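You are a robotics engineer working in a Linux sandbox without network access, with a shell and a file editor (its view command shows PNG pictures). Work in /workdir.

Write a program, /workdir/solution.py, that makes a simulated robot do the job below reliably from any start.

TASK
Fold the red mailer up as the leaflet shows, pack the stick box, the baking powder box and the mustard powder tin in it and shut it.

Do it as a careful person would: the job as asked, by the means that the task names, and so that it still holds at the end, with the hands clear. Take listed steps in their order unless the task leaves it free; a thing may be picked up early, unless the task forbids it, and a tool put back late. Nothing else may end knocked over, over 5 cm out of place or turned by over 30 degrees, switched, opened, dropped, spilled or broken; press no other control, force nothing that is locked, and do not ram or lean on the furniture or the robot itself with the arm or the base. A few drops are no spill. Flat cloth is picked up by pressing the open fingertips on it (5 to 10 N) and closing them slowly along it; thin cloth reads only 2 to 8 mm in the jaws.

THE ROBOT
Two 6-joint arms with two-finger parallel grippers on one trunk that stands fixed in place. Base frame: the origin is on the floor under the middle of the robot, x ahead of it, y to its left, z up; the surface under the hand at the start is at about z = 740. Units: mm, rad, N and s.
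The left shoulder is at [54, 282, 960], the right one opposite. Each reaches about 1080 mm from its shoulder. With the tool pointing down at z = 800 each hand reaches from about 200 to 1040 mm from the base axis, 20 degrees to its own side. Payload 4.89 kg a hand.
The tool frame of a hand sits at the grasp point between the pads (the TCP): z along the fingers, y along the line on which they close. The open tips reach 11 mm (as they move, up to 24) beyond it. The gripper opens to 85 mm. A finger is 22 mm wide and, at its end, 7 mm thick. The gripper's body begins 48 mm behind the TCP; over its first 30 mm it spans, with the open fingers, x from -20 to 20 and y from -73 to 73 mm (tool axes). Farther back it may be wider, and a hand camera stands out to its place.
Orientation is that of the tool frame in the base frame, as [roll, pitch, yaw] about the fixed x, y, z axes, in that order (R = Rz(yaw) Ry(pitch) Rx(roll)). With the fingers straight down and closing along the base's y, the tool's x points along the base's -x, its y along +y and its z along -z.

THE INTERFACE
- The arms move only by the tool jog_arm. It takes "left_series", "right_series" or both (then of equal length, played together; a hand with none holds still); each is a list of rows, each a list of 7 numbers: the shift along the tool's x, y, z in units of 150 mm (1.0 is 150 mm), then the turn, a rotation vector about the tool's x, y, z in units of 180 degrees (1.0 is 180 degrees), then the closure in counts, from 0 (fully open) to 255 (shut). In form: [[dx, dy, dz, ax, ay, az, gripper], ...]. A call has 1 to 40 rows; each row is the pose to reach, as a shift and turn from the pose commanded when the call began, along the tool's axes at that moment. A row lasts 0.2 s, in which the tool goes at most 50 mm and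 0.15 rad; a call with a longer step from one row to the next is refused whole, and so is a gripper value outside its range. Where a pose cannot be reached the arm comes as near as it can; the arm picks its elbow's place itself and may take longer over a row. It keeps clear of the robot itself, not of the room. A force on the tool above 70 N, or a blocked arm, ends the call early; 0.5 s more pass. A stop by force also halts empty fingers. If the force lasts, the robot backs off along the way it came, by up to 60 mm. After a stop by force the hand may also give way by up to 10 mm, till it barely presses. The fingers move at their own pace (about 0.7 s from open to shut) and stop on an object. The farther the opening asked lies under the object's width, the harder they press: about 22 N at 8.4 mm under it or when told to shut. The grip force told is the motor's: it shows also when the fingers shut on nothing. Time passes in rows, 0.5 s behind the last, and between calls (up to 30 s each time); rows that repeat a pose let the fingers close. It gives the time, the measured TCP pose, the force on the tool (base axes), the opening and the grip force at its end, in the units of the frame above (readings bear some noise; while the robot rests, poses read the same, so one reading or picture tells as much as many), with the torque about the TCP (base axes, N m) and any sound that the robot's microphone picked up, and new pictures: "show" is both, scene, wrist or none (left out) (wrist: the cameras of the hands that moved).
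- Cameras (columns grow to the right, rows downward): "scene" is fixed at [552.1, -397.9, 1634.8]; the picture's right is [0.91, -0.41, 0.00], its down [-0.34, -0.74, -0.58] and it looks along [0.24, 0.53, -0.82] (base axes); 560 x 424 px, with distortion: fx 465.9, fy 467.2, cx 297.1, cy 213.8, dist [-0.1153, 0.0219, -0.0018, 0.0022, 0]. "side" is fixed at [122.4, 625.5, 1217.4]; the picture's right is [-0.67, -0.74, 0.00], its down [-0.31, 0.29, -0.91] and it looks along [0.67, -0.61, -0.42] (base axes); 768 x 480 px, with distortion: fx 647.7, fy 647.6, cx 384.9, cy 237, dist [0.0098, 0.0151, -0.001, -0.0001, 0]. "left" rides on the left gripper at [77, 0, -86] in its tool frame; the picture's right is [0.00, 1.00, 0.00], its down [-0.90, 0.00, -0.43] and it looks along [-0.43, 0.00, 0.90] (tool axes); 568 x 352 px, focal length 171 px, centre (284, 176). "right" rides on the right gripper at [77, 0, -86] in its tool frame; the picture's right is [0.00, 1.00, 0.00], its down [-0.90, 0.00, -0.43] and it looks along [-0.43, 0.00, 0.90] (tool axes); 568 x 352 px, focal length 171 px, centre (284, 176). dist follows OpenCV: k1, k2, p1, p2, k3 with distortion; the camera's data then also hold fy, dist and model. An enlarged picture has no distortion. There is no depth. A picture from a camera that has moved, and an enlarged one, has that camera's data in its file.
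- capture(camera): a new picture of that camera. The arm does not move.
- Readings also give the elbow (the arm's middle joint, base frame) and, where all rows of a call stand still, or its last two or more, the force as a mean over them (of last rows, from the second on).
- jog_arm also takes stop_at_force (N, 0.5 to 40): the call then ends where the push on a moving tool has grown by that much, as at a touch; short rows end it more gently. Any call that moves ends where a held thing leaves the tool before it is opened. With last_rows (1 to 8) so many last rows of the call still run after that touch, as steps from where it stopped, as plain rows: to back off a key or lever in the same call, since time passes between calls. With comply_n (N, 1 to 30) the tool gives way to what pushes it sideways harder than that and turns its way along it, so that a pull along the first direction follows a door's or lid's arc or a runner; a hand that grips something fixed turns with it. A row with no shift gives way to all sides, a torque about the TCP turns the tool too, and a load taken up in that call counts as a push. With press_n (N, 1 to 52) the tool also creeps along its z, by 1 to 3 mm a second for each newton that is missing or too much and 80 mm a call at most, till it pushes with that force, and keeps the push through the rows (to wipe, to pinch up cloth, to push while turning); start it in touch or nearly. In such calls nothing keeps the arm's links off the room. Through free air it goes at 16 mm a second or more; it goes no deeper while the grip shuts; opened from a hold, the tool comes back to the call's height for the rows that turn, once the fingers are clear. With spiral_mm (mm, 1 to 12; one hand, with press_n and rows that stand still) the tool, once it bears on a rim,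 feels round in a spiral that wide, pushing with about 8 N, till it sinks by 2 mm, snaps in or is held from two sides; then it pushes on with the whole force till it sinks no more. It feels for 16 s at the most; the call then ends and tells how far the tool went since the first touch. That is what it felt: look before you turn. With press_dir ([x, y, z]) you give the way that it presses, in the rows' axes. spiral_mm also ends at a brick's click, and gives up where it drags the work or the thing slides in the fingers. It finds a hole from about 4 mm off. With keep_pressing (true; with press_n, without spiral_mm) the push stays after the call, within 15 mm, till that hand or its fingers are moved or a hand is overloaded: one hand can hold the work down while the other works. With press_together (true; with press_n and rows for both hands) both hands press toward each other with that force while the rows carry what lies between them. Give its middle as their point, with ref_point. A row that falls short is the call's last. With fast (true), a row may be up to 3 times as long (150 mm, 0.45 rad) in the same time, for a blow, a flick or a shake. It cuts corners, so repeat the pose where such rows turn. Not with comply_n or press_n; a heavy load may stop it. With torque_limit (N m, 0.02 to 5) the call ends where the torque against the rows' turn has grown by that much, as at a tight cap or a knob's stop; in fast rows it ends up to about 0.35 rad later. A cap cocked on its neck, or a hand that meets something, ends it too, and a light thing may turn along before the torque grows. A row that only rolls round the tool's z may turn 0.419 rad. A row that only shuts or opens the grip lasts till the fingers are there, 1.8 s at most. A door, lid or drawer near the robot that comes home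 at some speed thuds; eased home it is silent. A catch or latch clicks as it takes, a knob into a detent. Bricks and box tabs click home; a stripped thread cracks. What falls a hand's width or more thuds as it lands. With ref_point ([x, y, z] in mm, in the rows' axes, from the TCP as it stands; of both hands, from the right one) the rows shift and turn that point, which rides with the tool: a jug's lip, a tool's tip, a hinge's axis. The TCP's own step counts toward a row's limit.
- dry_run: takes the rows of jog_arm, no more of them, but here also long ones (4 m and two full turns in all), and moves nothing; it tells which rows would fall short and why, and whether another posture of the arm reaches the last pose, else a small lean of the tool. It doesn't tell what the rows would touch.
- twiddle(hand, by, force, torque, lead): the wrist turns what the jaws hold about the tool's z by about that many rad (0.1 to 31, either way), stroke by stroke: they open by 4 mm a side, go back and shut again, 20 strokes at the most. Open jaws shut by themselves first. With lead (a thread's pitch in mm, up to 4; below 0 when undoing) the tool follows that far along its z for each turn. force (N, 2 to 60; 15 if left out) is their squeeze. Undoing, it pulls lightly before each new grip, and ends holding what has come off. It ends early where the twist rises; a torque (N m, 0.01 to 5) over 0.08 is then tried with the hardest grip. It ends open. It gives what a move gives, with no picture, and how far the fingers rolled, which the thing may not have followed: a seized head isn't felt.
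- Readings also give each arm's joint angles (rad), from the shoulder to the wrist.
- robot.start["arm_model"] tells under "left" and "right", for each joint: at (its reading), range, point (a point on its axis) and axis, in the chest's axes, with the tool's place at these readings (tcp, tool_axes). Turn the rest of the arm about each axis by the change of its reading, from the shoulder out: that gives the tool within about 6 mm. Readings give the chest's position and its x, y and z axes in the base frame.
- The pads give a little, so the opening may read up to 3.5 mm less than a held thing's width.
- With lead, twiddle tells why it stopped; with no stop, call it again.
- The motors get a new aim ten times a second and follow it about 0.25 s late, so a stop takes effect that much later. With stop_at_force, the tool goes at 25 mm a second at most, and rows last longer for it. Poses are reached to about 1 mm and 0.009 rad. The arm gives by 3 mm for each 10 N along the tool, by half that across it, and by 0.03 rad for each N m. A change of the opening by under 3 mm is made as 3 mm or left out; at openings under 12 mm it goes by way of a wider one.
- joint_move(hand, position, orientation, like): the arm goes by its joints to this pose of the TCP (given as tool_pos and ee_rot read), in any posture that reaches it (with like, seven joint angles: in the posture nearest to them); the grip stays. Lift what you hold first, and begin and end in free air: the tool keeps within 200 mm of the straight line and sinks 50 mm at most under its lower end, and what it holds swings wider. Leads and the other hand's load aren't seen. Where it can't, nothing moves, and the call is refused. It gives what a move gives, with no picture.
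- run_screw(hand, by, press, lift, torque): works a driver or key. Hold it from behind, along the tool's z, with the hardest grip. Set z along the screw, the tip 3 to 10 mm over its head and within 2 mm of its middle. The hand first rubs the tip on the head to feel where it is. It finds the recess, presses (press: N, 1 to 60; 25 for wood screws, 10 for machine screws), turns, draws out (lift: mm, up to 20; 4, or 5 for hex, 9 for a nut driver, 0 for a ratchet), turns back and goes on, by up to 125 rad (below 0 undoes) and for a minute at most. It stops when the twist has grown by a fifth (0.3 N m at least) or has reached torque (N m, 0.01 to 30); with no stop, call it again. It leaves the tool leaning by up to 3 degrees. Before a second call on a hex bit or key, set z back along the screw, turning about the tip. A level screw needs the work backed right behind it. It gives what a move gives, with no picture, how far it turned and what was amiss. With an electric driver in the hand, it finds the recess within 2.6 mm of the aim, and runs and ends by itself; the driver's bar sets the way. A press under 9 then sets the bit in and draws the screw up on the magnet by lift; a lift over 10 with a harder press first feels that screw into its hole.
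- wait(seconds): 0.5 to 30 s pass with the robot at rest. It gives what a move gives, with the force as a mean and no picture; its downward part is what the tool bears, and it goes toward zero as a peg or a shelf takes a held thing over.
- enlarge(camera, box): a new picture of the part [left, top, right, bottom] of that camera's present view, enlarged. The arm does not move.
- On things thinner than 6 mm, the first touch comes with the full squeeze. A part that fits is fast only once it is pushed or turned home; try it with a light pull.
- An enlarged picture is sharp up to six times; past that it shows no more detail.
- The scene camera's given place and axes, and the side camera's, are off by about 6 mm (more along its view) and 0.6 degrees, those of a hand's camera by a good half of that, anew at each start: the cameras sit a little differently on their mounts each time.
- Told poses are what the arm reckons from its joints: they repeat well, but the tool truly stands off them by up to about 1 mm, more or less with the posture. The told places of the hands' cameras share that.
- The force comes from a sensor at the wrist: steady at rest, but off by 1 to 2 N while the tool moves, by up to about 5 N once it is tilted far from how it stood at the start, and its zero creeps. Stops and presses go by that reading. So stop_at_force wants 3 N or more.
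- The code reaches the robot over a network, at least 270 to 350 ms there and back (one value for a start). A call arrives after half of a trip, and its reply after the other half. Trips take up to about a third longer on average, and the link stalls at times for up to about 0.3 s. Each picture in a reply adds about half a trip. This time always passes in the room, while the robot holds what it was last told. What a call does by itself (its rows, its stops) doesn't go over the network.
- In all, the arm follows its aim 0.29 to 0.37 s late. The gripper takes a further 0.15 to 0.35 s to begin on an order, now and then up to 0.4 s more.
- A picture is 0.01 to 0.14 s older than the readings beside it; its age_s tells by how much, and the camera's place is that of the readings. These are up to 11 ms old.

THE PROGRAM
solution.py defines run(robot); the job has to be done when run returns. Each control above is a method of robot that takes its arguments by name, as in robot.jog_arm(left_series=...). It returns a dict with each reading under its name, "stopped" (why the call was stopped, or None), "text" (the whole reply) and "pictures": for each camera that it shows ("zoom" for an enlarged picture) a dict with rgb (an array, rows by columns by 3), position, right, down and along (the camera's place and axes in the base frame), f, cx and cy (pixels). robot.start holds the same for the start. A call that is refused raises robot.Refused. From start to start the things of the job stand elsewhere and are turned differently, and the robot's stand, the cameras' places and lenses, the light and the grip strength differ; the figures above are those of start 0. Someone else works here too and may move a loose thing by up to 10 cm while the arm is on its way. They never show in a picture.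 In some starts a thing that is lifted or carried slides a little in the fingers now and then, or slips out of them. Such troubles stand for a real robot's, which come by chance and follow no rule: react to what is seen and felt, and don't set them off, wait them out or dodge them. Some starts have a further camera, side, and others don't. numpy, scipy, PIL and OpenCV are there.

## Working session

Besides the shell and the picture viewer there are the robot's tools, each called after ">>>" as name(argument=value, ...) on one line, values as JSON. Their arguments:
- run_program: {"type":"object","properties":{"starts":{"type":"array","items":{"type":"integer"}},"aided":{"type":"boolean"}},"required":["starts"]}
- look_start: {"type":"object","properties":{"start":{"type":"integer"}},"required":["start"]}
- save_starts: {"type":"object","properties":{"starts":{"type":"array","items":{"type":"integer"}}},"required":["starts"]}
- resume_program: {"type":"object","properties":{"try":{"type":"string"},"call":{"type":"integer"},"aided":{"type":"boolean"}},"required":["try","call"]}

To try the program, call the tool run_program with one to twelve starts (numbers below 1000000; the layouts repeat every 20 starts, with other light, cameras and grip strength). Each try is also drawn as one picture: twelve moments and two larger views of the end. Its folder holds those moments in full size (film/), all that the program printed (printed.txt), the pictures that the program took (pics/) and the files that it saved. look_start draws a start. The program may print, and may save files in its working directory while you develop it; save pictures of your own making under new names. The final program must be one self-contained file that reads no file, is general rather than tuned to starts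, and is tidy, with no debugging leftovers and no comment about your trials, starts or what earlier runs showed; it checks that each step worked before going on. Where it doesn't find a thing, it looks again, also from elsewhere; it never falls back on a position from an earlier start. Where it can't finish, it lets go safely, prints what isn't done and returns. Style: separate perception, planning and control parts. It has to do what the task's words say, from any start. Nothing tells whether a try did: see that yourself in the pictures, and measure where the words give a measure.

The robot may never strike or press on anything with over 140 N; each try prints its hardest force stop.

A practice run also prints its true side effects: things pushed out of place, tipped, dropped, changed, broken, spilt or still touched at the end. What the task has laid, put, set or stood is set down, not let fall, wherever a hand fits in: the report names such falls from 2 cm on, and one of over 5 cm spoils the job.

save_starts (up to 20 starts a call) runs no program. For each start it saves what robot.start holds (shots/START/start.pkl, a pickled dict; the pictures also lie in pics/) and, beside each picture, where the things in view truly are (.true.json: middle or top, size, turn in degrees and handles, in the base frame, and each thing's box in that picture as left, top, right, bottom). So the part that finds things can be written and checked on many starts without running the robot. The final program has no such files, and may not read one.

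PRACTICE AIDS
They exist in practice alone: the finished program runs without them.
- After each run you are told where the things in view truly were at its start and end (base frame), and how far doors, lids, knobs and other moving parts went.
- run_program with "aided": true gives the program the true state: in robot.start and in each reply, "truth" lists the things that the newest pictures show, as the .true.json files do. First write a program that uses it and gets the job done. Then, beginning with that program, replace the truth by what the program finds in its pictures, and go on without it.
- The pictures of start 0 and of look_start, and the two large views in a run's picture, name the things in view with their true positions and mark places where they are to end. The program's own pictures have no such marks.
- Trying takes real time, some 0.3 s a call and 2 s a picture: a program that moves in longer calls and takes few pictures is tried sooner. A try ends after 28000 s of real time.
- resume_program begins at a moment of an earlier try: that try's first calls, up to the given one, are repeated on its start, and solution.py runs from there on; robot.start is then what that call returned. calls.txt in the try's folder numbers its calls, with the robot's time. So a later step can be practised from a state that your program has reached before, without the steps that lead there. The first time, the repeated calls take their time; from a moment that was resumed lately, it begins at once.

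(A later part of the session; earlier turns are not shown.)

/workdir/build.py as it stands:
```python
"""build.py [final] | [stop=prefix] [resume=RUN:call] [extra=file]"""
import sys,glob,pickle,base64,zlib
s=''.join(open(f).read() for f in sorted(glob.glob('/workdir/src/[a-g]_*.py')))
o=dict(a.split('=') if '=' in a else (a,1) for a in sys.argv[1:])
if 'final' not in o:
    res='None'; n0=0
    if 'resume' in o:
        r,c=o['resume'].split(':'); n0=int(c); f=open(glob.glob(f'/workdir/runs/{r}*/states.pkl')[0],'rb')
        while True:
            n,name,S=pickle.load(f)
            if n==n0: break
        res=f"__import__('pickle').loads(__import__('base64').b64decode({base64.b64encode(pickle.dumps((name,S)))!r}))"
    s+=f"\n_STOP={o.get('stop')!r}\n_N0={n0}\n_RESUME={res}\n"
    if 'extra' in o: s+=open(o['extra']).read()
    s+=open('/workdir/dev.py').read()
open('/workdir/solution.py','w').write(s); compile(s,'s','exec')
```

>>> run_program(starts=[100,101,102,103,104,105,106,107,108,109])

```text
start 100: the program ran to its end; ended at 1202 s after 451 calls; force stops 0; side effects: none; picture: runs/089_start100/film.png
truly, at the start (base frame, mm): red mailer middle [694.0, 46.0, 741.0], turned -81.0 degrees; stick box middle [784.0, 383.0, 749.0], turned 92.0 degrees; red mailer inside top [698.0, 47.0, 743.0], turned -81.0 degrees; baking powder box middle [971.0, -245.0, 749.0], turned 135.0 degrees; mustard powder tin middle [931.0, -143.0, 749.0], turned -16.0 degrees; red mailer left inner wall middle [661.0, 249.0, 741.0], turned to 0.0 degrees (shut 90.0, open 0.0); red mailer left wall top middle [667.0, 213.0, 741.0], turned to 0.0 degrees (shut 90.0, open 0.0); red mailer left outer wall middle [673.0, 176.0, 741.0], turned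 to -0.0 degrees (shut 90.0, open 0.0); red mailer right front ear middle [626.0, -87.0, 741.0], turned to -0.0 degrees (shut 90.0, open 0.0); red mailer left front ear middle [587.0, 150.0, 741.0], turned to -0.0 degrees (shut 90.0, open 0.0); red mailer left back ear middle [762.0, 179.0, 741.0], turned to 0.0 degrees (shut 90.0, open 0.0); red mailer right wall top middle [721.0, -121.0, 741.0], turned to 0.0 degrees (shut 90.0, open 0.0); red mailer right inner wall middle [727.0, -156.0, 741.0], turned to 0.0 degrees (shut 90.0, open 0.0); red mailer right outer wall middle [715.0, -84.0, 741.0], turned to -0.0 degrees (shut 90.0, open 0.0); red mailer front wall middle [606.0, 32.0, 741.0], turned to 0.0 degrees (shut 90.0, open 0.0); red mailer left lid wing middle [852.0, 185.0, 741.0], turned to 0.0 degrees (shut 90.0, open 0.0)
truly, at the end (base frame, mm): red mailer middle [663.0, -1.0, 741.0], turned -87.0 degrees; stick box middle [693.0, -4.0, 752.0], turned -87.0 degrees; red mailer inside top [667.0, -1.0, 743.0], turned -87.0 degrees; baking powder box middle [643.0, -47.0, 752.0], turned 91.0 degrees; mustard powder tin middle [639.0, 37.0, 752.0], turned -54.0 degrees
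truly, parts that move: red mailer left inner wall turns from 90 (shut) to 0 (open) degrees: 0 at the start, 0 to 138.5 on the way, 89.8 at the end; red mailer left wall top turns from 90 (shut) to 0 (open) degrees: 0 at the start, -2.2 to 94.1 on the way, 89.6 at the end; red mailer left outer wall turns from 90 (shut) to 0 (open) degrees: -0 at the start, -0 to 90.5 on the way, 89.6 at the end; red mailer right front ear turns from 90 (shut) to 0 (open) degrees: -0 at the start, -11.5 to 162.2 on the way, 89.5 at the end; red mailer left front ear turns from 90 (shut) to 0 (open) degrees: -0 at the start, -11.3 to 162.7 on the way, 89.5 at the end; red mailer left back ear turns from 90 (shut) to 0 (open) degrees: 0 at the start, -14.9 to 161.2 on the way, 89.5 at the end; red mailer right wall top turns from 90 (shut) to 0 (open) degrees: 0 at the start, -2.2 to 93.9 on the way, 90.6 at the end; red mailer right inner wall turns from 90 (shut) to 0 (open) degrees: 0 at the start, 0 to 137.9 on the way, 88.8 at the end
pack the things: the baking powder box slipped in the fingers
The mailer is folded, packed and shut.

start 101: the program ran to its end; ended at 1188 s after 450 calls; force stops 0; side effects: none; picture: runs/089_start101/film.png
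truly, at the start (base frame, mm): red mailer middle [507.0, 129.0, 741.0], turned -93.0 degrees; stick box middle [669.0, 334.0, 749.0], turned -110.0 degrees; red mailer inside top [511.0, 129.0, 743.0], turned -93.0 degrees; baking powder box middle [622.0, -176.0, 749.0], turned 2.0 degrees; mustard powder tin middle [499.0, -178.0, 749.0], turned 60.0 degrees; red mailer left inner wall middle [518.0, 334.0, 741.0], turned to 0.0 degrees (shut 90.0, open 0.0); red mailer right lid wing middle [679.0, 8.0, 741.0], turned to 0.0 degrees (shut 90.0, open 0.0); red mailer right back ear middle [589.0, 5.0, 741.0], turned to 0.0 degrees (shut 90.0, open 0.0); red mailer left wall top middle [516.0, 298.0, 741.0], turned to 0.0 degrees (shut 90.0, open 0.0); red mailer right inner wall middle [495.0, -75.0, 741.0], turned to 0.0 degrees (shut 90.0, open 0.0); red mailer right wall top middle [497.0, -39.0, 741.0], turned to 0.0 degrees (shut 90.0, open 0.0); red mailer left back ear middle [602.0, 244.0, 741.0], turned to 0.0 degrees (shut 90.0, open 0.0); red mailer left outer wall middle [514.0, 261.0, 741.0], turned to -0.0 degrees (shut 90.0, open 0.0); red mailer right outer wall middle [500.0, -2.0, 741.0], turned to -0.0 degrees (shut 90.0, open 0.0); red mailer left lid wing middle [691.0, 231.0, 741.0], turned to 0.0 degrees (shut 90.0, open 0.0); mailer leaflet middle [943.0, -11.0, 873.0], turned -89.0 degrees
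truly, at the end (base frame, mm): red mailer middle [530.0, 1.0, 741.0], turned -88.0 degrees; stick box middle [562.0, -2.0, 752.0], turned 92.0 degrees; red mailer inside top [534.0, 1.0, 743.0], turned -88.0 degrees; baking powder box middle [510.0, -45.0, 752.0], turned 91.0 degrees; mustard powder tin middle [508.0, 39.0, 752.0], turned 57.0 degrees
truly, parts that move: red mailer left inner wall turns from 90 (shut) to 0 (open) degrees: 0 at the start, 0 to 136.9 on the way, 90.2 at the end; red mailer right lid wing turns from 90 (shut) to 0 (open) degrees: 0 at the start, 0 to 172 on the way, 90.3 at the end; red mailer right back ear turns from 90 (shut) to 0 (open) degrees: 0 at the start, -16.5 to 160.2 on the way, 89.5 at the end; red mailer left wall top turns from 90 (shut) to 0 (open) degrees: 0 at the start, -2.2 to 94 on the way, 89.2 at the end; red mailer right inner wall turns from 90 (shut) to 0 (open) degrees: 0 at the start, 0 to 134.2 on the way, 88.7 at the end; red mailer right wall top turns from 90 (shut) to 0 (open) degrees: 0 at the start, -0.6 to 93.8 on the way, 90.7 at the end; red mailer left back ear turns from 90 (shut) to 0 (open) degrees: 0 at the start, -16.5 to 162.4 on the way, 89.5 at the end; red mailer left outer wall turns from 90 (shut) to 0 (open) degrees: -0 at the start, -0 to 90.5 on the way, 89.6 at the end
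The mailer is folded, packed and shut.

start 102: the program ran to its end; ended at 1163 s after 453 calls; force stops 0; side effects: none; picture: runs/089_start102/film.png
truly, at the start (base frame, mm): red mailer middle [572.0, 24.0, 741.0], turned 70.0 degrees; stick box middle [536.0, 350.0, 749.0], turned 67.0 degrees; red mailer inside top [568.0, 25.0, 743.0], turned 70.0 degrees; baking powder box middle [435.0, -341.0, 749.0], turned -1.0 degrees; mustard powder tin middle [566.0, -306.0, 749.0], turned -156.0 degrees; red mailer right inner wall middle [643.0, 216.0, 741.0], turned to 0.0 degrees (shut 90.0, open 0.0); red mailer right wall top middle [630.0, 182.0, 741.0], turned to 0.0 degrees (shut 90.0, open 0.0); red mailer right outer wall middle [618.0, 148.0, 741.0], turned to -0.0 degrees (shut 90.0, open 0.0); red mailer left inner wall middle [501.0, -169.0, 741.0], turned to 0.0 degrees (shut 90.0, open 0.0); red mailer right front ear middle [697.0, 106.0, 741.0], turned to -0.0 degrees (shut 90.0, open 0.0); red mailer left wall top middle [514.0, -135.0, 741.0], turned to 0.0 degrees (shut 90.0, open 0.0); red mailer left front ear middle [614.0, -120.0, 741.0], turned to -0.0 degrees (shut 90.0, open 0.0); red mailer right back ear middle [530.0, 167.0, 741.0], turned to 0.0 degrees (shut 90.0, open 0.0); red mailer left outer wall middle [526.0, -100.0, 741.0], turned to -0.0 degrees (shut 90.0, open 0.0); red mailer right lid wing middle [443.0, 190.0, 741.0], turned to 0.0 degrees (shut 90.0, open 0.0); mailer leaflet middle [942.0, 55.0, 873.0], turned -89.0 degrees
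truly, at the end (base frame, mm): red mailer middle [525.0, -4.0, 741.0], turned -94.0 degrees; stick box middle [557.0, -9.0, 752.0], turned -95.0 degrees; red mailer inside top [529.0, -4.0, 743.0], turned -94.0 degrees; baking powder box middle [503.0, -48.0, 752.0], turned 84.0 degrees; mustard powder tin middle [509.0, 36.0, 752.0], turned -150.0 degrees
truly, parts that move: red mailer right inner wall turns from 90 (shut) to 0 (open) degrees: 0 at the start, -0.4 to 136.6 on the way, 88.4 at the end; red mailer right wall top turns from 90 (shut) to 0 (open) degrees: 0 at the start, -2.2 to 94.2 on the way, 91 at the end; red mailer right outer wall turns from 90 (shut) to 0 (open) degrees: -0 at the start, -0.1 to 90.5 on the way, 89.6 at the end; red mailer left inner wall turns from 90 (shut) to 0 (open) degrees: 0 at the start, 0 to 136.5 on the way, 89.6 at the end; red mailer right front ear turns from 90 (shut) to 0 (open) degrees: -0 at the start, -12.8 to 164 on the way, 89.5 at the end; red mailer left wall top turns from 90 (shut) to 0 (open) degrees: 0 at the start, -2.2 to 93.9 on the way, 89.8 at the end; red mailer left front ear turns from 90 (shut) to 0 (open) degrees: -0 at the start, -13 to 162.1 on the way, 89.5 at the end; red mailer right back ear turns from 90 (shut) to 0 (open) degrees: 0 at the start, -15.8 to 159.6 on the way, 89.5 at the end
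The mailer is folded, packed and shut.

start 103: the program ran to its end; ended at 1107 s after 441 calls; force stops 0; side effects: none; picture: runs/089_start103/film.png
truly, at the start (base frame, mm): red mailer middle [589.0, -41.0, 741.0], turned -79.0 degrees; stick box middle [727.0, 240.0, 749.0], turned 179.0 degrees; red mailer inside top [593.0, -40.0, 743.0], turned -79.0 degrees; baking powder box middle [676.0, -363.0, 749.0], turned -67.0 degrees; mustard powder tin middle [510.0, -275.0, 749.0], turned 58.0 degrees; red mailer left back ear middle [653.0, 94.0, 741.0], turned to 0.0 degrees (shut 90.0, open 0.0); red mailer right inner wall middle [627.0, -243.0, 741.0], turned to 0.0 degrees (shut 90.0, open 0.0); red mailer left inner wall middle [550.0, 160.0, 741.0], turned to 0.0 degrees (shut 90.0, open 0.0); red mailer left wall top middle [557.0, 125.0, 741.0], turned to 0.0 degrees (shut 90.0, open 0.0); red mailer right wall top middle [621.0, -207.0, 741.0], turned to 0.0 degrees (shut 90.0, open 0.0); red mailer left lid wing middle [743.0, 102.0, 741.0], turned to 0.0 degrees (shut 90.0, open 0.0); red mailer left outer wall middle [564.0, 89.0, 741.0], turned to -0.0 degrees (shut 90.0, open 0.0); red mailer right front ear middle [524.0, -176.0, 741.0], turned to -0.0 degrees (shut 90.0, open 0.0); red mailer right outer wall middle [614.0, -171.0, 741.0], turned to -0.0 degrees (shut 90.0, open 0.0); red mailer back wall middle [677.0, -24.0, 741.0], turned to -0.0 degrees (shut 90.0, open 0.0); red mailer left front ear middle [479.0, 60.0, 741.0], turned to -0.0 degrees (shut 90.0, open 0.0)
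truly, at the end (base frame, mm): red mailer middle [606.0, -8.0, 741.0], turned -93.0 degrees; stick box middle [636.0, -16.0, 752.0], turned 86.0 degrees; red mailer inside top [610.0, -8.0, 743.0], turned -93.0 degrees; baking powder box middle [582.0, -52.0, 752.0], turned -95.0 degrees; mustard powder tin middle [587.0, 33.0, 752.0], turned 58.0 degrees
truly, parts that move: red mailer left back ear turns from 90 (shut) to 0 (open) degrees: 0 at the start, -15 to 157 on the way, 89.5 at the end; red mailer right inner wall turns from 90 (shut) to 0 (open) degrees: 0 at the start, 0 to 136.8 on the way, 88.4 at the end; red mailer left inner wall turns from 90 (shut) to 0 (open) degrees: 0 at the start, 0 to 137.4 on the way, 90.1 at the end; red mailer left wall top turns from 90 (shut) to 0 (open) degrees: 0 at the start, -2.1 to 93.9 on the way, 89.3 at the end; red mailer right wall top turns from 90 (shut) to 0 (open) degrees: 0 at the start, -2.2 to 94.1 on the way, 91 at the end; red mailer left lid wing turns from 90 (shut) to 0 (open) degrees: 0 at the start, -0.8 to 167.9 on the way, 89.1 at the end; red mailer left outer wall turns from 90 (shut) to 0 (open) degrees: -0 at the start, -0 to 91.8 on the way, 89.6 at the end; red mailer right front ear turns from 90 (shut) to 0 (open) degrees: -0 at the start, -10.6 to 161.7 on the way, 89.5 at the end
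The mailer is folded, packed and shut.

start 104: the program ran to its end; ended at 1221 s after 454 calls; force stops 0; side effects: none; picture: runs/089_start104/film.png
truly, at the start (base frame, mm): red mailer middle [660.0, -72.0, 741.0], turned -61.0 degrees; stick box middle [758.0, 355.0, 749.0], turned 21.0 degrees; red mailer inside top [664.0, -70.0, 743.0], turned -61.0 degrees; baking powder box middle [555.0, -313.0, 749.0], turned 175.0 degrees; mustard powder tin middle [784.0, -423.0, 749.0], turned 146.0 degrees; red mailer left inner wall middle [561.0, 108.0, 741.0], turned to 0.0 degrees (shut 90.0, open 0.0); red mailer left wall top middle [579.0, 76.0, 741.0], turned to 0.0 degrees (shut 90.0, open 0.0); red mailer left outer wall middle [596.0, 44.0, 741.0], turned to -0.0 degrees (shut 90.0, open 0.0); red mailer left front ear middle [525.0, -10.0, 741.0], turned to -0.0 degrees (shut 90.0, open 0.0); red mailer left back ear middle [680.0, 76.0, 741.0], turned to 0.0 degrees (shut 90.0, open 0.0); red mailer right front ear middle [641.0, -220.0, 741.0], turned to -0.0 degrees (shut 90.0, open 0.0); red mailer front wall middle [582.0, -115.0, 741.0], turned to 0.0 degrees (shut 90.0, open 0.0); red mailer left lid wing middle [762.0, 112.0, 741.0], turned to 0.0 degrees (shut 90.0, open 0.0); red mailer back wall middle [739.0, -28.0, 741.0], turned to -0.0 degrees (shut 90.0, open 0.0); red mailer right inner wall middle [759.0, -252.0, 741.0], turned to 0.0 degrees (shut 90.0, open 0.0); red mailer right wall top middle [742.0, -220.0, 741.0], turned to 0.0 degrees (shut 90.0, open 0.0)
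truly, at the end (base frame, mm): red mailer middle [604.0, -3.0, 741.0], turned -88.0 degrees; stick box middle [636.0, -7.0, 752.0], turned -89.0 degrees; red mailer inside top [608.0, -3.0, 743.0], turned -88.0 degrees; baking powder box middle [584.0, -50.0, 752.0], turned -90.0 degrees; mustard powder tin middle [583.0, 35.0, 752.0], turned 143.0 degrees
truly, parts that move: red mailer left inner wall turns from 90 (shut) to 0 (open) degrees: 0 at the start, 0 to 137 on the way, 89.8 at the end; red mailer left wall top turns from 90 (shut) to 0 (open) degrees: 0 at the start, -2.2 to 94 on the way, 89.5 at the end; red mailer left outer wall turns from 90 (shut) to 0 (open) degrees: -0 at the start, -0 to 90.5 on the way, 89.6 at the end; red mailer left front ear turns from 90 (shut) to 0 (open) degrees: -0 at the start, -11 to 161.9 on the way, 89.5 at the end; red mailer left back ear turns from 90 (shut) to 0 (open) degrees: 0 at the start, -15.7 to 159.1 on the way, 89.5 at the end; red mailer right front ear turns from 90 (shut) to 0 (open) degrees: -0 at the start, -11.2 to 162.7 on the way, 89.5 at the end; red mailer front wall turns from 90 (shut) to 0 (open) degrees: 0 at the start, 0 to 143.8 on the way, 89.3 at the end; red mailer left lid wing turns from 90 (shut) to 0 (open) degrees: 0 at the start, -2.2 to 165.6 on the way, 89.1 at the end
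pack the things: the mustard powder tin slipped in the fingers
The mailer is folded, packed and shut.

start 105: the program ran to its end; ended at 1093 s after 430 calls; force stops 1, the hardest at 70 N; side effects: none; picture: runs/089_start105/film.png
truly, at the start (base frame, mm): red mailer middle [576.0, -152.0, 741.0], turned 107.0 degrees; stick box middle [625.0, 332.0, 749.0], turned -156.0 degrees; red mailer inside top [573.0, -153.0, 743.0], turned 107.0 degrees; baking powder box middle [642.0, -497.0, 749.0], turned -150.0 degrees; mustard powder tin middle [491.0, -420.0, 749.0], turned -18.0 degrees; red mailer left inner wall middle [637.0, -348.0, 741.0], turned to 0.0 degrees (shut 90.0, open 0.0); red mailer left wall top middle [626.0, -313.0, 741.0], turned to 0.0 degrees (shut 90.0, open 0.0); red mailer left back ear middle [527.0, -293.0, 741.0], turned to 0.0 degrees (shut 90.0, open 0.0); red mailer right inner wall middle [516.0, 44.0, 741.0], turned to 0.0 degrees (shut 90.0, open 0.0); red mailer right wall top middle [527.0, 10.0, 741.0], turned to 0.0 degrees (shut 90.0, open 0.0); red mailer left outer wall middle [615.0, -278.0, 741.0], turned to -0.0 degrees (shut 90.0, open 0.0); red mailer left lid wing middle [439.0, -311.0, 741.0], turned to 0.0 degrees (shut 90.0, open 0.0); red mailer right outer wall middle [538.0, -26.0, 741.0], turned to -0.0 degrees (shut 90.0, open 0.0); red mailer right front ear middle [626.0, -11.0, 741.0], turned to -0.0 degrees (shut 90.0, open 0.0); red mailer right back ear middle [456.0, -63.0, 741.0], turned to 0.0 degrees (shut 90.0, open 0.0); red mailer left front ear middle [696.0, -240.0, 741.0], turned to -0.0 degrees (shut 90.0, open 0.0)
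truly, at the end (base frame, mm): red mailer middle [475.0, -3.0, 741.0], turned -92.0 degrees; stick box middle [507.0, -9.0, 752.0], turned 88.0 degrees; red mailer inside top [479.0, -3.0, 743.0], turned -92.0 degrees; baking powder box middle [451.0, -49.0, 752.0], turned -93.0 degrees; mustard powder tin middle [457.0, 36.0, 752.0], turned -23.0 degrees
truly, parts that move: red mailer left inner wall turns from 90 (shut) to 0 (open) degrees: 0 at the start, 0 to 137.2 on the way, 89.9 at the end; red mailer left wall top turns from 90 (shut) to 0 (open) degrees: 0 at the start, -2.1 to 93.9 on the way, 89.5 at the end; red mailer left back ear turns from 90 (shut) to 0 (open) degrees: 0 at the start, -16.3 to 160 on the way, 89.5 at the end; red mailer right inner wall turns from 90 (shut) to 0 (open) degrees: 0 at the start, 0 to 133.4 on the way, 88.1 at the end; red mailer right wall top turns from 90 (shut) to 0 (open) degrees: 0 at the start, -0.7 to 94.3 on the way, 91.3 at the end; red mailer left outer wall turns from 90 (shut) to 0 (open) degrees: -0 at the start, -0 to 91 on the way, 89.6 at the end; red mailer left lid wing turns from 90 (shut) to 0 (open) degrees: 0 at the start, -2.3 to 168.3 on the way, 89.1 at the end; red mailer right outer wall turns from 90 (shut) to 0 (open) degrees: -0 at the start, -0 to 90.4 on the way, 89.6 at the end
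The mailer is folded, packed and shut.

start 106: the program ran to its end; ended at 1201 s after 475 calls; force stops 1, the hardest at 70 N; side effects: none; picture: runs/089_start106/film.png
truly, at the start (base frame, mm): red mailer middle [731.0, -13.0, 741.0], turned -85.0 degrees; stick box middle [867.0, 317.0, 749.0], turned -90.0 degrees; red mailer inside top [735.0, -13.0, 743.0], turned -85.0 degrees; baking powder box middle [777.0, -339.0, 749.0], turned -18.0 degrees; mustard powder tin middle [624.0, -388.0, 749.0], turned -51.0 degrees; red mailer left inner wall middle [713.0, 191.0, 741.0], turned to 0.0 degrees (shut 90.0, open 0.0); red mailer left wall top middle [716.0, 155.0, 741.0], turned to 0.0 degrees (shut 90.0, open 0.0); red mailer right inner wall middle [750.0, -218.0, 741.0], turned to 0.0 degrees (shut 90.0, open 0.0); red mailer right front ear middle [654.0, -141.0, 741.0], turned to -0.0 degrees (shut 90.0, open 0.0); red mailer left outer wall middle [719.0, 118.0, 741.0], turned to -0.0 degrees (shut 90.0, open 0.0); red mailer left front ear middle [632.0, 98.0, 741.0], turned to -0.0 degrees (shut 90.0, open 0.0); red mailer right wall top middle [747.0, -181.0, 741.0], turned to 0.0 degrees (shut 90.0, open 0.0); red mailer right outer wall middle [743.0, -145.0, 741.0], turned to -0.0 degrees (shut 90.0, open 0.0); red mailer left back ear middle [809.0, 114.0, 741.0], turned to 0.0 degrees (shut 90.0, open 0.0); red mailer front wall middle [642.0, -22.0, 741.0], turned to 0.0 degrees (shut 90.0, open 0.0); red mailer left lid wing middle [899.0, 114.0, 741.0], turned to 0.0 degrees (shut 90.0, open 0.0)
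truly, at the end (base frame, mm): red mailer middle [655.0, -3.0, 741.0], turned -93.0 degrees; stick box middle [684.0, -8.0, 752.0], turned 87.0 degrees; red mailer inside top [659.0, -3.0, 743.0], turned -93.0 degrees; baking powder box middle [631.0, -47.0, 752.0], turned -94.0 degrees; mustard powder tin middle [637.0, 36.0, 752.0], turned -59.0 degrees
truly, parts that move: red mailer left inner wall turns from 90 (shut) to 0 (open) degrees: 0 at the start, 0 to 138 on the way, 90 at the end; red mailer left wall top turns from 90 (shut) to 0 (open) degrees: 0 at the start, -2.1 to 94.7 on the way, 89.4 at the end; red mailer right inner wall turns from 90 (shut) to 0 (open) degrees: 0 at the start, -0.1 to 137.6 on the way, 88.6 at the end; red mailer right front ear turns from 90 (shut) to 0 (open) degrees: -0 at the start, -10.6 to 162 on the way, 89.5 at the end; red mailer left outer wall turns from 90 (shut) to 0 (open) degrees: -0 at the start, -0 to 90.9 on the way, 89.6 at the end; red mailer left front ear turns from 90 (shut) to 0 (open) degrees: -0 at the start, -10.8 to 161.9 on the way, 89.5 at the end; red mailer right wall top turns from 90 (shut) to 0 (open) degrees: 0 at the start, -2.3 to 94.2 on the way, 90.8 at the end; red mailer right outer wall turns from 90 (shut) to 0 (open) degrees: -0 at the start, -0 to 90.5 on the way, 89.6 at the end
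draw the blank to the middle: a flap didn't come up
pack the things: the fingers missed the stick box
The mailer is folded, packed and shut.

start 107: the program ran to its end; ended at 1072 s after 410 calls; force stops 0; side effects: none; picture: runs/089_start107/film.png
truly, at the start (base frame, mm): red mailer middle [715.0, -52.0, 741.0], turned -65.0 degrees; stick box middle [711.0, 428.0, 749.0], turned -174.0 degrees; red mailer inside top [719.0, -51.0, 743.0], turned -65.0 degrees; baking powder box middle [820.0, -403.0, 749.0], turned -70.0 degrees; mustard powder tin middle [622.0, -276.0, 749.0], turned -176.0 degrees; red mailer left inner wall middle [628.0, 133.0, 741.0], turned to 0.0 degrees (shut 90.0, open 0.0); red mailer left wall top middle [643.0, 100.0, 741.0], turned to 0.0 degrees (shut 90.0, open 0.0); red mailer left outer wall middle [659.0, 67.0, 741.0], turned to -0.0 degrees (shut 90.0, open 0.0); red mailer right front ear middle [687.0, -199.0, 741.0], turned to -0.0 degrees (shut 90.0, open 0.0); red mailer left back ear middle [744.0, 94.0, 741.0], turned to 0.0 degrees (shut 90.0, open 0.0); red mailer left front ear middle [584.0, 18.0, 741.0], turned to -0.0 degrees (shut 90.0, open 0.0); red mailer front wall middle [634.0, -91.0, 741.0], turned to 0.0 degrees (shut 90.0, open 0.0); red mailer left lid wing middle [829.0, 125.0, 741.0], turned to 0.0 degrees (shut 90.0, open 0.0); red mailer right outer wall middle [772.0, -172.0, 741.0], turned to -0.0 degrees (shut 90.0, open 0.0); red mailer right wall top middle [788.0, -205.0, 741.0], turned to 0.0 degrees (shut 90.0, open 0.0); red mailer right inner wall middle [803.0, -238.0, 741.0], turned to 0.0 degrees (shut 90.0, open 0.0)
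truly, at the end (base frame, mm): red mailer middle [653.0, -1.0, 741.0], turned -87.0 degrees; stick box middle [684.0, -4.0, 752.0], turned 93.0 degrees; red mailer inside top [657.0, -1.0, 743.0], turned -87.0 degrees; baking powder box middle [635.0, -47.0, 752.0], turned -88.0 degrees; mustard powder tin middle [632.0, 37.0, 752.0], turned -161.0 degrees
truly, parts that move: red mailer left inner wall turns from 90 (shut) to 0 (open) degrees: 0 at the start, -0.4 to 136.3 on the way, 89.8 at the end; red mailer left wall top turns from 90 (shut) to 0 (open) degrees: 0 at the start, -2.2 to 94.2 on the way, 89.6 at the end; red mailer left outer wall turns from 90 (shut) to 0 (open) degrees: -0 at the start, -0.1 to 90.5 on the way, 89.6 at the end; red mailer right front ear turns from 90 (shut) to 0 (open) degrees: -0 at the start, -11.2 to 163.6 on the way, 89.5 at the end; red mailer left back ear turns from 90 (shut) to 0 (open) degrees: 0 at the start, -15.5 to 160.6 on the way, 89.5 at the end; red mailer left front ear turns from 90 (shut) to 0 (open) degrees: -0 at the start, -11.1 to 161.2 on the way, 89.5 at the end; red mailer front wall turns from 90 (shut) to 0 (open) degrees: 0 at the start, 0 to 143.7 on the way, 89.2 at the end; red mailer left lid wing turns from 90 (shut) to 0 (open) degrees: 0 at the start, -2.2 to 168.5 on the way, 89.1 at the end
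The mailer is folded, packed and shut.

start 108: the program ran to its end; ended at 1064 s after 417 calls; force stops 0; side effects: none; picture: runs/089_start108/film.png
truly, at the start (base frame, mm): red mailer middle [647.0, -104.0, 741.0], turned -55.0 degrees; stick box middle [589.0, 214.0, 749.0], turned 1.0 degrees; red mailer inside top [650.0, -101.0, 743.0], turned -55.0 degrees; baking powder box middle [758.0, -394.0, 749.0], turned -166.0 degrees; mustard powder tin middle [709.0, -494.0, 749.0], turned -107.0 degrees; red mailer left back ear middle [651.0, 45.0, 741.0], turned to 0.0 degrees (shut 90.0, open 0.0); red mailer left lid wing middle [729.0, 90.0, 741.0], turned to 0.0 degrees (shut 90.0, open 0.0); red mailer left outer wall middle [571.0, 4.0, 741.0], turned to -0.0 degrees (shut 90.0, open 0.0); red mailer left wall top middle [550.0, 34.0, 741.0], turned to 0.0 degrees (shut 90.0, open 0.0); red mailer back wall middle [721.0, -52.0, 741.0], turned to -0.0 degrees (shut 90.0, open 0.0); red mailer left inner wall middle [529.0, 64.0, 741.0], turned to 0.0 degrees (shut 90.0, open 0.0); red mailer lid middle [793.0, -1.0, 741.0], turned to -0.0 degrees (shut 90.0, open 0.0); red mailer left front ear middle [506.0, -57.0, 741.0], turned to -0.0 degrees (shut 90.0, open 0.0); red mailer tuck flap middle [862.0, 48.0, 741.0], turned to -0.0 degrees (shut 90.0, open 0.0); red mailer front wall middle [574.0, -155.0, 741.0], turned to 0.0 degrees (shut 90.0, open 0.0); red mailer right front ear middle [644.0, -253.0, 741.0], turned to -0.0 degrees (shut 90.0, open 0.0)
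truly, at the end (base frame, mm): red mailer middle [604.0, 1.0, 741.0], turned -88.0 degrees; stick box middle [633.0, -1.0, 752.0], turned -88.0 degrees; red mailer inside top [608.0, 1.0, 743.0], turned -88.0 degrees; baking powder box middle [580.0, -45.0, 752.0], turned -89.0 degrees; mustard powder tin middle [580.0, 39.0, 752.0], turned -73.0 degrees
truly, parts that move: red mailer left back ear turns from 90 (shut) to 0 (open) degrees: 0 at the start, -15.9 to 160.2 on the way, 89.5 at the end; red mailer left lid wing turns from 90 (shut) to 0 (open) degrees: 0 at the start, -2.2 to 165.9 on the way, 89.1 at the end; red mailer left outer wall turns from 90 (shut) to 0 (open) degrees: -0 at the start, -0 to 90.5 on the way, 89.6 at the end; red mailer left wall top turns from 90 (shut) to 0 (open) degrees: 0 at the start, -2.3 to 94.1 on the way, 89.1 at the end; red mailer back wall turns from 90 (shut) to 0 (open) degrees: -0 at the start, -0.1 to 147 on the way, 91.1 at the end; red mailer left inner wall turns from 90 (shut) to 0 (open) degrees: 0 at the start, 0 to 136.1 on the way, 90.3 at the end; red mailer lid turns from 90 (shut) to 0 (open) degrees: -0 at the start, -35.6 to 91.3 on the way, 91.3 at the end; red mailer left front ear turns from 90 (shut) to 0 (open) degrees: -0 at the start, -11.5 to 160.7 on the way, 89.5 at the end
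The mailer is folded, packed and shut.

start 109: the program ran to its end; ended at 1095 s after 461 calls; force stops 0; side effects: none; picture: runs/089_start109/film.png
truly, at the start (base frame, mm): red mailer middle [562.0, -135.0, 741.0], turned -78.0 degrees; stick box middle [509.0, 247.0, 749.0], turned 169.0 degrees; red mailer inside top [566.0, -134.0, 743.0], turned -78.0 degrees; baking powder box middle [665.0, -482.0, 749.0], turned -24.0 degrees; mustard powder tin middle [757.0, -362.0, 749.0], turned 171.0 degrees; red mailer left inner wall middle [521.0, 66.0, 741.0], turned to 0.0 degrees (shut 90.0, open 0.0); red mailer left back ear middle [625.0, 1.0, 741.0], turned to 0.0 degrees (shut 90.0, open 0.0); red mailer left wall top middle [528.0, 31.0, 741.0], turned to 0.0 degrees (shut 90.0, open 0.0); red mailer left outer wall middle [536.0, -5.0, 741.0], turned to -0.0 degrees (shut 90.0, open 0.0); red mailer left lid wing middle [714.0, 11.0, 741.0], turned to 0.0 degrees (shut 90.0, open 0.0); red mailer left front ear middle [451.0, -35.0, 741.0], turned to -0.0 degrees (shut 90.0, open 0.0); red mailer back wall middle [650.0, -117.0, 741.0], turned to -0.0 degrees (shut 90.0, open 0.0); red mailer right inner wall middle [603.0, -336.0, 741.0], turned to 0.0 degrees (shut 90.0, open 0.0); red mailer lid middle [737.0, -99.0, 741.0], turned to -0.0 degrees (shut 90.0, open 0.0); red mailer right wall top middle [596.0, -300.0, 741.0], turned to 0.0 degrees (shut 90.0, open 0.0); red mailer front wall middle [474.0, -153.0, 741.0], turned to 0.0 degrees (shut 90.0, open 0.0)
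truly, at the end (base frame, mm): red mailer middle [560.0, -9.0, 741.0], turned -91.0 degrees; stick box middle [503.0, 327.0, 749.0], turned -180.0 degrees; red mailer inside top [564.0, -9.0, 743.0], turned -91.0 degrees; baking powder box middle [665.0, -482.0, 749.0], turned -24.0 degrees; mustard powder tin middle [765.0, -433.0, 749.0], turned -179.0 degrees; red mailer right lid wing middle [646.0, -122.0, 859.0], turned to -1.4 degrees (shut 90.0, open 0.0); red mailer tuck flap middle [665.0, -11.0, 942.0], turned to 0.1 degrees (shut 90.0, open 0.0); red mailer right back ear middle [600.0, -108.0, 779.0], turned to 82.8 degrees (shut 90.0, open 0.0); red mailer lid middle [647.0, -10.0, 860.0], turned to 3.5 degrees (shut 90.0, open 0.0); red mailer right front ear middle [517.0, -114.0, 778.0], turned to 65.8 degrees (shut 90.0, open 0.0); red mailer right wall top middle [557.0, -178.0, 742.0], turned to -0.3 degrees (shut 90.0, open 0.0); red mailer right inner wall middle [557.0, -214.0, 742.0], turned to 0.2 degrees (shut 90.0, open 0.0); red mailer right outer wall middle [558.0, -141.0, 742.0], turned to 0.3 degrees (shut 90.0, open 0.0); red mailer back wall middle [626.0, -10.0, 774.0], turned to 74.1 degrees (shut 90.0, open 0.0); red mailer front wall middle [496.0, -8.0, 774.0], turned to 76.7 degrees (shut 90.0, open 0.0); red mailer left lid wing middle [643.0, 101.0, 861.0], turned to 13.0 degrees (shut 90.0, open 0.0)
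truly, parts that move: red mailer left inner wall turns from 90 (shut) to 0 (open) degrees: 0 at the start, 0 to 136.5 on the way, 68.6 at the end; red mailer left back ear turns from 90 (shut) to 0 (open) degrees: 0 at the start, -15.8 to 160 on the way, 83.9 at the end; red mailer left wall top turns from 90 (shut) to 0 (open) degrees: 0 at the start, -2.2 to 45.2 on the way, 21.7 at the end; red mailer left outer wall turns from 90 (shut) to 0 (open) degrees: -0 at the start, -0 to 90.6 on the way, 51.2 at the end; red mailer left lid wing turns from 90 (shut) to 0 (open) degrees: 0 at the start, -3.5 to 107.9 on the way, 13 at the end; red mailer left front ear turns from 90 (shut) to 0 (open) degrees: -0 at the start, -12 to 161.2 on the way, 84.3 at the end; red mailer back wall turns from 90 (shut) to 0 (open) degrees: -0 at the start, -0.1 to 147.4 on the way, 74.1 at the end; red mailer right inner wall turns from 90 (shut) to 0 (open) degrees: 0 at the start, 0 to 0.8 on the way, 0.2 at the end
fold the side walls: the fingers missed the doubled wall
fold the side walls: the fingers find no hold on the ears
fold the side walls: the fingers find no hold on the ears
fold the side walls: the fingers find no hold on the ears
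Not done: fold the side walls; fold the wings and the tuck flap; pack the things; shut the lid
```

View /workdir/runs/089_start109/film.png

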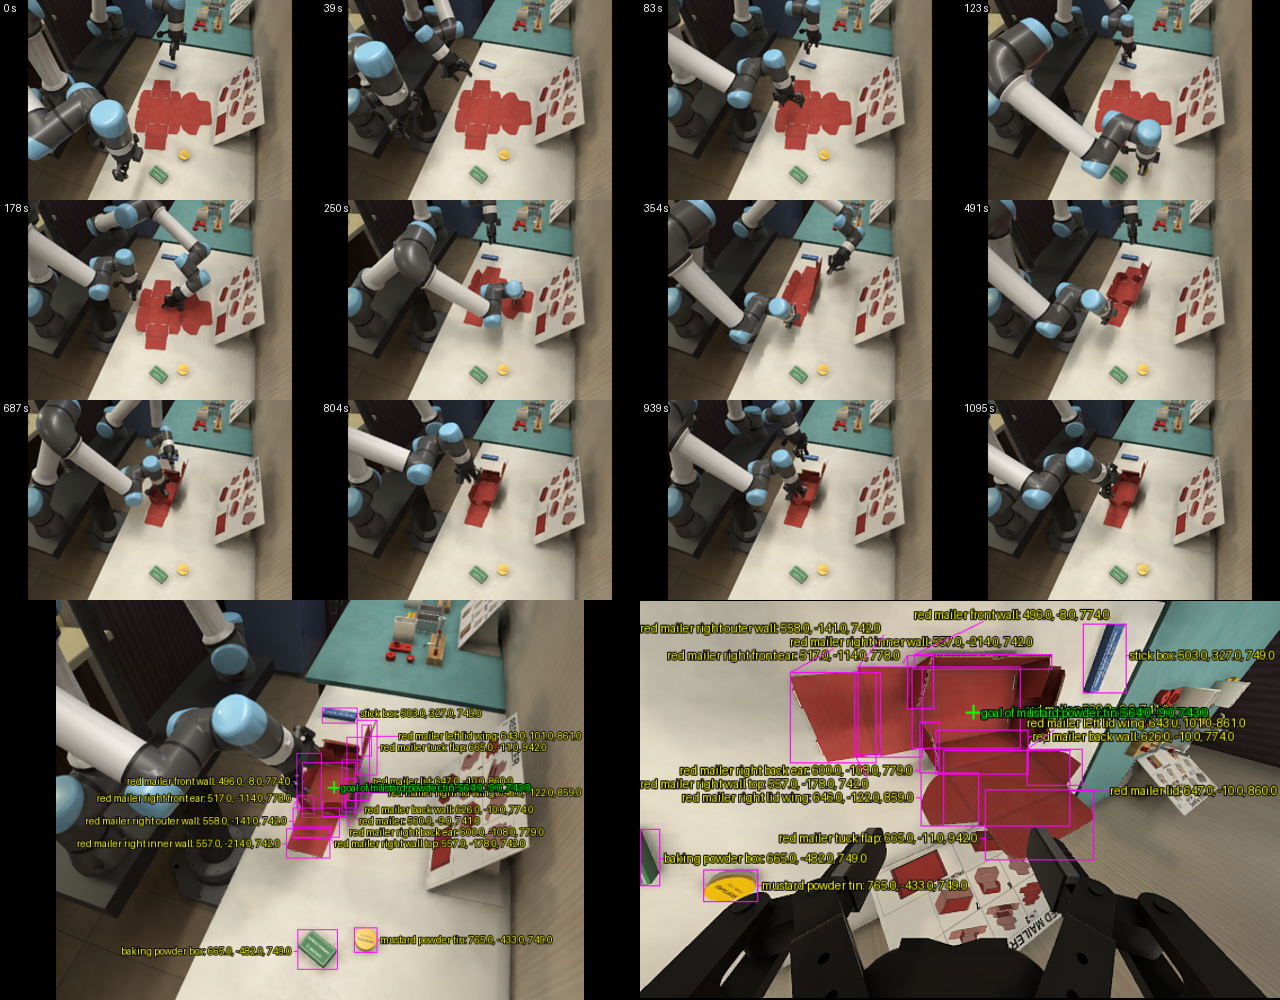

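```bash
cd /workdir; ls runs/089_start109; ls runs/089_start109/pics | wc -l; sed -n 1,3p runs/089_start109/calls.txt | cut -c1-300; python3 build.py stop=zzz
```

```text
calls.txt
film
film.png
pics
printed.txt
solution.py
130
1 3.3 s jog_arm
2 3.6 s enlarge
3 4.1 s enlarge
```

>>> run_program(starts=[109], aided=true)

```text
start 109: the program ran to its end; ended at 1079 s after 427 calls; force stops 1, the hardest at 70 N; side effects: none; picture: runs/090_start109/film.png
truly, at the start (base frame, mm): red mailer middle [562.0, -135.0, 741.0], turned -78.0 degrees; stick box middle [509.0, 247.0, 749.0], turned 169.0 degrees; red mailer inside top [566.0, -134.0, 743.0], turned -78.0 degrees; baking powder box middle [665.0, -482.0, 749.0], turned -24.0 degrees; mustard powder tin middle [757.0, -362.0, 749.0], turned 171.0 degrees; red mailer left inner wall middle [521.0, 66.0, 741.0], turned to 0.0 degrees (shut 90.0, open 0.0); red mailer left back ear middle [625.0, 1.0, 741.0], turned to 0.0 degrees (shut 90.0, open 0.0); red mailer left wall top middle [528.0, 31.0, 741.0], turned to 0.0 degrees (shut 90.0, open 0.0); red mailer left outer wall middle [536.0, -5.0, 741.0], turned to -0.0 degrees (shut 90.0, open 0.0); red mailer left lid wing middle [714.0, 11.0, 741.0], turned to 0.0 degrees (shut 90.0, open 0.0); red mailer left front ear middle [451.0, -35.0, 741.0], turned to -0.0 degrees (shut 90.0, open 0.0); red mailer back wall middle [650.0, -117.0, 741.0], turned to -0.0 degrees (shut 90.0, open 0.0); red mailer right inner wall middle [603.0, -336.0, 741.0], turned to 0.0 degrees (shut 90.0, open 0.0); red mailer lid middle [737.0, -99.0, 741.0], turned to -0.0 degrees (shut 90.0, open 0.0); red mailer right wall top middle [596.0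, -300.0, 741.0], turned to 0.0 degrees (shut 90.0, open 0.0); red mailer front wall middle [474.0, -153.0, 741.0], turned to 0.0 degrees (shut 90.0, open 0.0)
truly, at the end (base frame, mm): red mailer middle [555.0, -1.0, 741.0], turned -90.0 degrees; stick box middle [588.0, -7.0, 752.0], turned 90.0 degrees; red mailer inside top [559.0, -1.0, 743.0], turned -90.0 degrees; baking powder box middle [536.0, -46.0, 752.0], turned -91.0 degrees; mustard powder tin middle [536.0, 38.0, 752.0], turned -164.0 degrees
truly, parts that move: red mailer left inner wall turns from 90 (shut) to 0 (open) degrees: 0 at the start, -0.4 to 136.4 on the way, 89.7 at the end; red mailer left back ear turns from 90 (shut) to 0 (open) degrees: 0 at the start, -15.3 to 160.7 on the way, 89.5 at the end; red mailer left wall top turns from 90 (shut) to 0 (open) degrees: 0 at the start, -2.3 to 94.2 on the way, 89.7 at the end; red mailer left outer wall turns from 90 (shut) to 0 (open) degrees: -0 at the start, -0 to 90.5 on the way, 89.6 at the end; red mailer left lid wing turns from 90 (shut) to 0 (open) degrees: 0 at the start, -2.2 to 169 on the way, 89.1 at the end; red mailer left front ear turns from 90 (shut) to 0 (open) degrees: -0 at the start, -12.9 to 161.9 on the way, 89.5 at the end; red mailer back wall turns from 90 (shut) to 0 (open) degrees: -0 at the start, -0.1 to 146.9 on the way, 91.1 at the end; red mailer right inner wall turns from 90 (shut) to 0 (open) degrees: 0 at the start, 0 to 136.4 on the way, 88.4 at the end
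The mailer is folded, packed and shut.
```

```bash
cd /workdir; awk 'NR>=215 && NR<=330{printf "%s:%s%s ", $1,$2,($4=="jog_arm"?"":"*")}' runs/089_start109/calls.txt; echo; ls runs/089_start109/pics | grep png | tail -32 | tr '\n' ' '; echo; grep -n "" runs/090_start109/log.txt | sed -n '/fold the side/,/press_tabs/p' | cut -c1-260 | head -20; cat cl.sh
```

```text
215:562.6 216:562.9* 217:566.8 218:569.1 219:573.9 220:575.4 221:576.9 222:579.8 223:580.1* 224:585.4 225:586.5 226:588.4 227:590.0 228:591.3 229:592.8 230:594.8 231:596.3 232:598.2 233:599.8 234:601.1 235:603.9 236:605.8 237:607.1 238:611.7 239:612.0* 240:617.2 241:618.3 242:620.4 243:622.0 244:624.5 245:626.0 246:627.8 247:629.3 248:631.0 249:633.4 250:635.7 251:637.9 252:641.8 253:644.0 254:646.0 255:649.3 256:651.4 257:652.7 258:654.4 259:656.0 260:657.3 261:661.9 262:666.5 263:666.8* 264:670.8 265:672.4 266:675.0 267:676.9 268:680.7 269:681.0* 270:684.7 271:687.1 272:691.4 273:692.7 274:694.2 275:697.2 276:697.6* 277:702.7 278:703.9 279:706.4 280:707.9 281:709.3 282:710.8 283:712.1 284:713.7 285:715.0 286:716.5 287:718.2 288:721.0 289:723.4 290:724.7 291:729.2 292:729.6* 293:734.8 294:735.9 295:738.6 296:740.1 297:741.8 298:743.3 299:744.8 300:746.3 301:748.1 302:749.6 303:751.3 304:754.1 305:755.8 306:757.2 307:761.8 308:762.1* 309:767.4 310:768.7 311:771.4 312:773.0 313:775.4 314:776.9 315:778.6 316:780.1 317:781.9 318:783.4 319:785.2 320:788.0 321:789.8 322:792.0 323:793.4 324:795.1 325:796.6 326:798.0 327:803.5 328:808.1 329:808.4* 330:812.6 
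131_zoom.png 144_zoom.png 152_zoom.png 162_zoom.png 170_zoom.png 178_zoom.png 186_zoom.png 195_zoom.png 208_zoom.png 217_zoom.png 230_zoom.png 238_zoom.png 250_zoom.png 260_zoom.png 267_zoom.png 284_zoom.png 310_zoom.png 316_zoom.png 324_zoom.png 341_zoom.png 358_zoom.png 380_zoom.png 386_zoom.png 393_zoom.png 410_zoom.png 427_zoom.png 449_zoom.png 455_zoom.png 462_zoom.png 479_zoom.png 496_zoom.png 517_zoom.png 
57:[179] ===== fold the side walls
58:[179] > fold_side 1
59:[179] > hold_down left inside 40 120
60:[187] LOOK r sup 0.80 mis 0.016 0.6s at [556.   -1.5 -89. ] err [-1.  -1.5 -0. ] tilt 0 fr=69/69 ba=63/64 li=13/12 feR=85/85 beR=81/82 wR=42 feL=84/85 beL=85/85 
61:[187] > clear_the_wing 1
62:[187] > pry right ('inner', 1) 1
63:[198] LOOK r sup 0.80 mis 0.013 0.5s at [555.8  -0.7 -89.4] err [-0.2 -0.7 -0.4] tilt 0 fr=69/69 ba=63/64 li=13/12 feR=84/85 beR=81/82 tR=12 iR=61 wR=42 feL=85/85 beL=85/85 
64:[201] pinch inner wall 2.8 [ 3.7 -1.7  0.5]
65:[207] LOOK r sup 0.79 mis 0.019 0.5s at [555.9  -0.5 -89.5] err [-1.1 -0.5 -0.5] tilt 0 fr=69/69 ba=63/64 li=13/12 feR=84/85 beR=82/82 oR=40/41 tR=6 iR=35 wR=42 feL=85/85 beL=85/85 
66:[207] > roll_inner_wall 1
67:[210] > hold_ears -1
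68:[214] LOOK l sup 0.80 mis 0.000 0.5s at [556.9   1.1 -89.3] err [-0.1  0.1 -0.3] tilt 0 fr=69/69 ba=63/64 li=12/12 feR=90/89 beR=90/89 oR=90/89 tR=7/8 iR=116/117 wR=41/42 feL=84 beL=85 
69:[228] STOP stopped in row 1 (right hand): the held thing left the tool; the commanded pose is now the measured one
70:[230] pinch doubled wall 9.2 [2.1 2.2 1.3]
71:[230] > press_tabs_home 1 2
#!/bin/sh
# cl.sh RUN from to : compact calls log
d=$(ls -d /workdir/runs/$1*|head -1); awk -v a=${2:-0} -v b=${3:-9999} -F'[][]' '$2>=a && $2<=b' $d/calls_log.txt | sed -E 's/\.0,/,/g; s/, 74[0-9]\.0\]/]/; s/  +/ /g; s/\[ /[/g' | sed -E "s/${X:-zzz}=[-0-9]+ ?//g" | cut -c1-${W:-170}
```

```bash
cd /workdir; grep -n enlarge runs/089_start109/calls.txt | cut -d' ' -f1 | cut -d: -f1 | tr '\n' ' '; echo; ls runs/089_start109/pics/*_zoom.png | xargs -n1 basename | cut -d_ -f1 | tr '\n' ' '; python3 - <<'E'
from PIL import Image
fs=['217','230','238','250','260','267','284','310','316']
ims=[Image.open(f'/workdir/runs/089_start109/pics/{f}_zoom.png').convert('RGB') for f in fs]
w,h=ims[0].size
W=Image.new('RGB',(w*3,h*3))
for j,i in enumerate(ims): W.paste(i.resize((w,h)),((j%3)*w,(j//3)*h))
W.save('/tmp/v.png')
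E
```

```text
2 3 5 6 9 11 13 15 17 19 21 24 26 28 30 32 34 36 38 40 42 43 45 54 56 70 82 87 94 101 112 119 128 135 142 149 157 169 177 189 196 207 216 223 239 263 269 276 292 308 329 335 342 358 374 395 401 408 424 440 461 
002 003 006 007 011 014 017 019 022 025 027 031 034 036 039 042 045 047 050 053 055 056 059 071 073 091 107 113 122 131 144 152 162 170 178 186 195 208 217 230 238 250 260 267 284 310 316 324 341 358 380 386 393 410 427 449 455 462 479 496 517 
```

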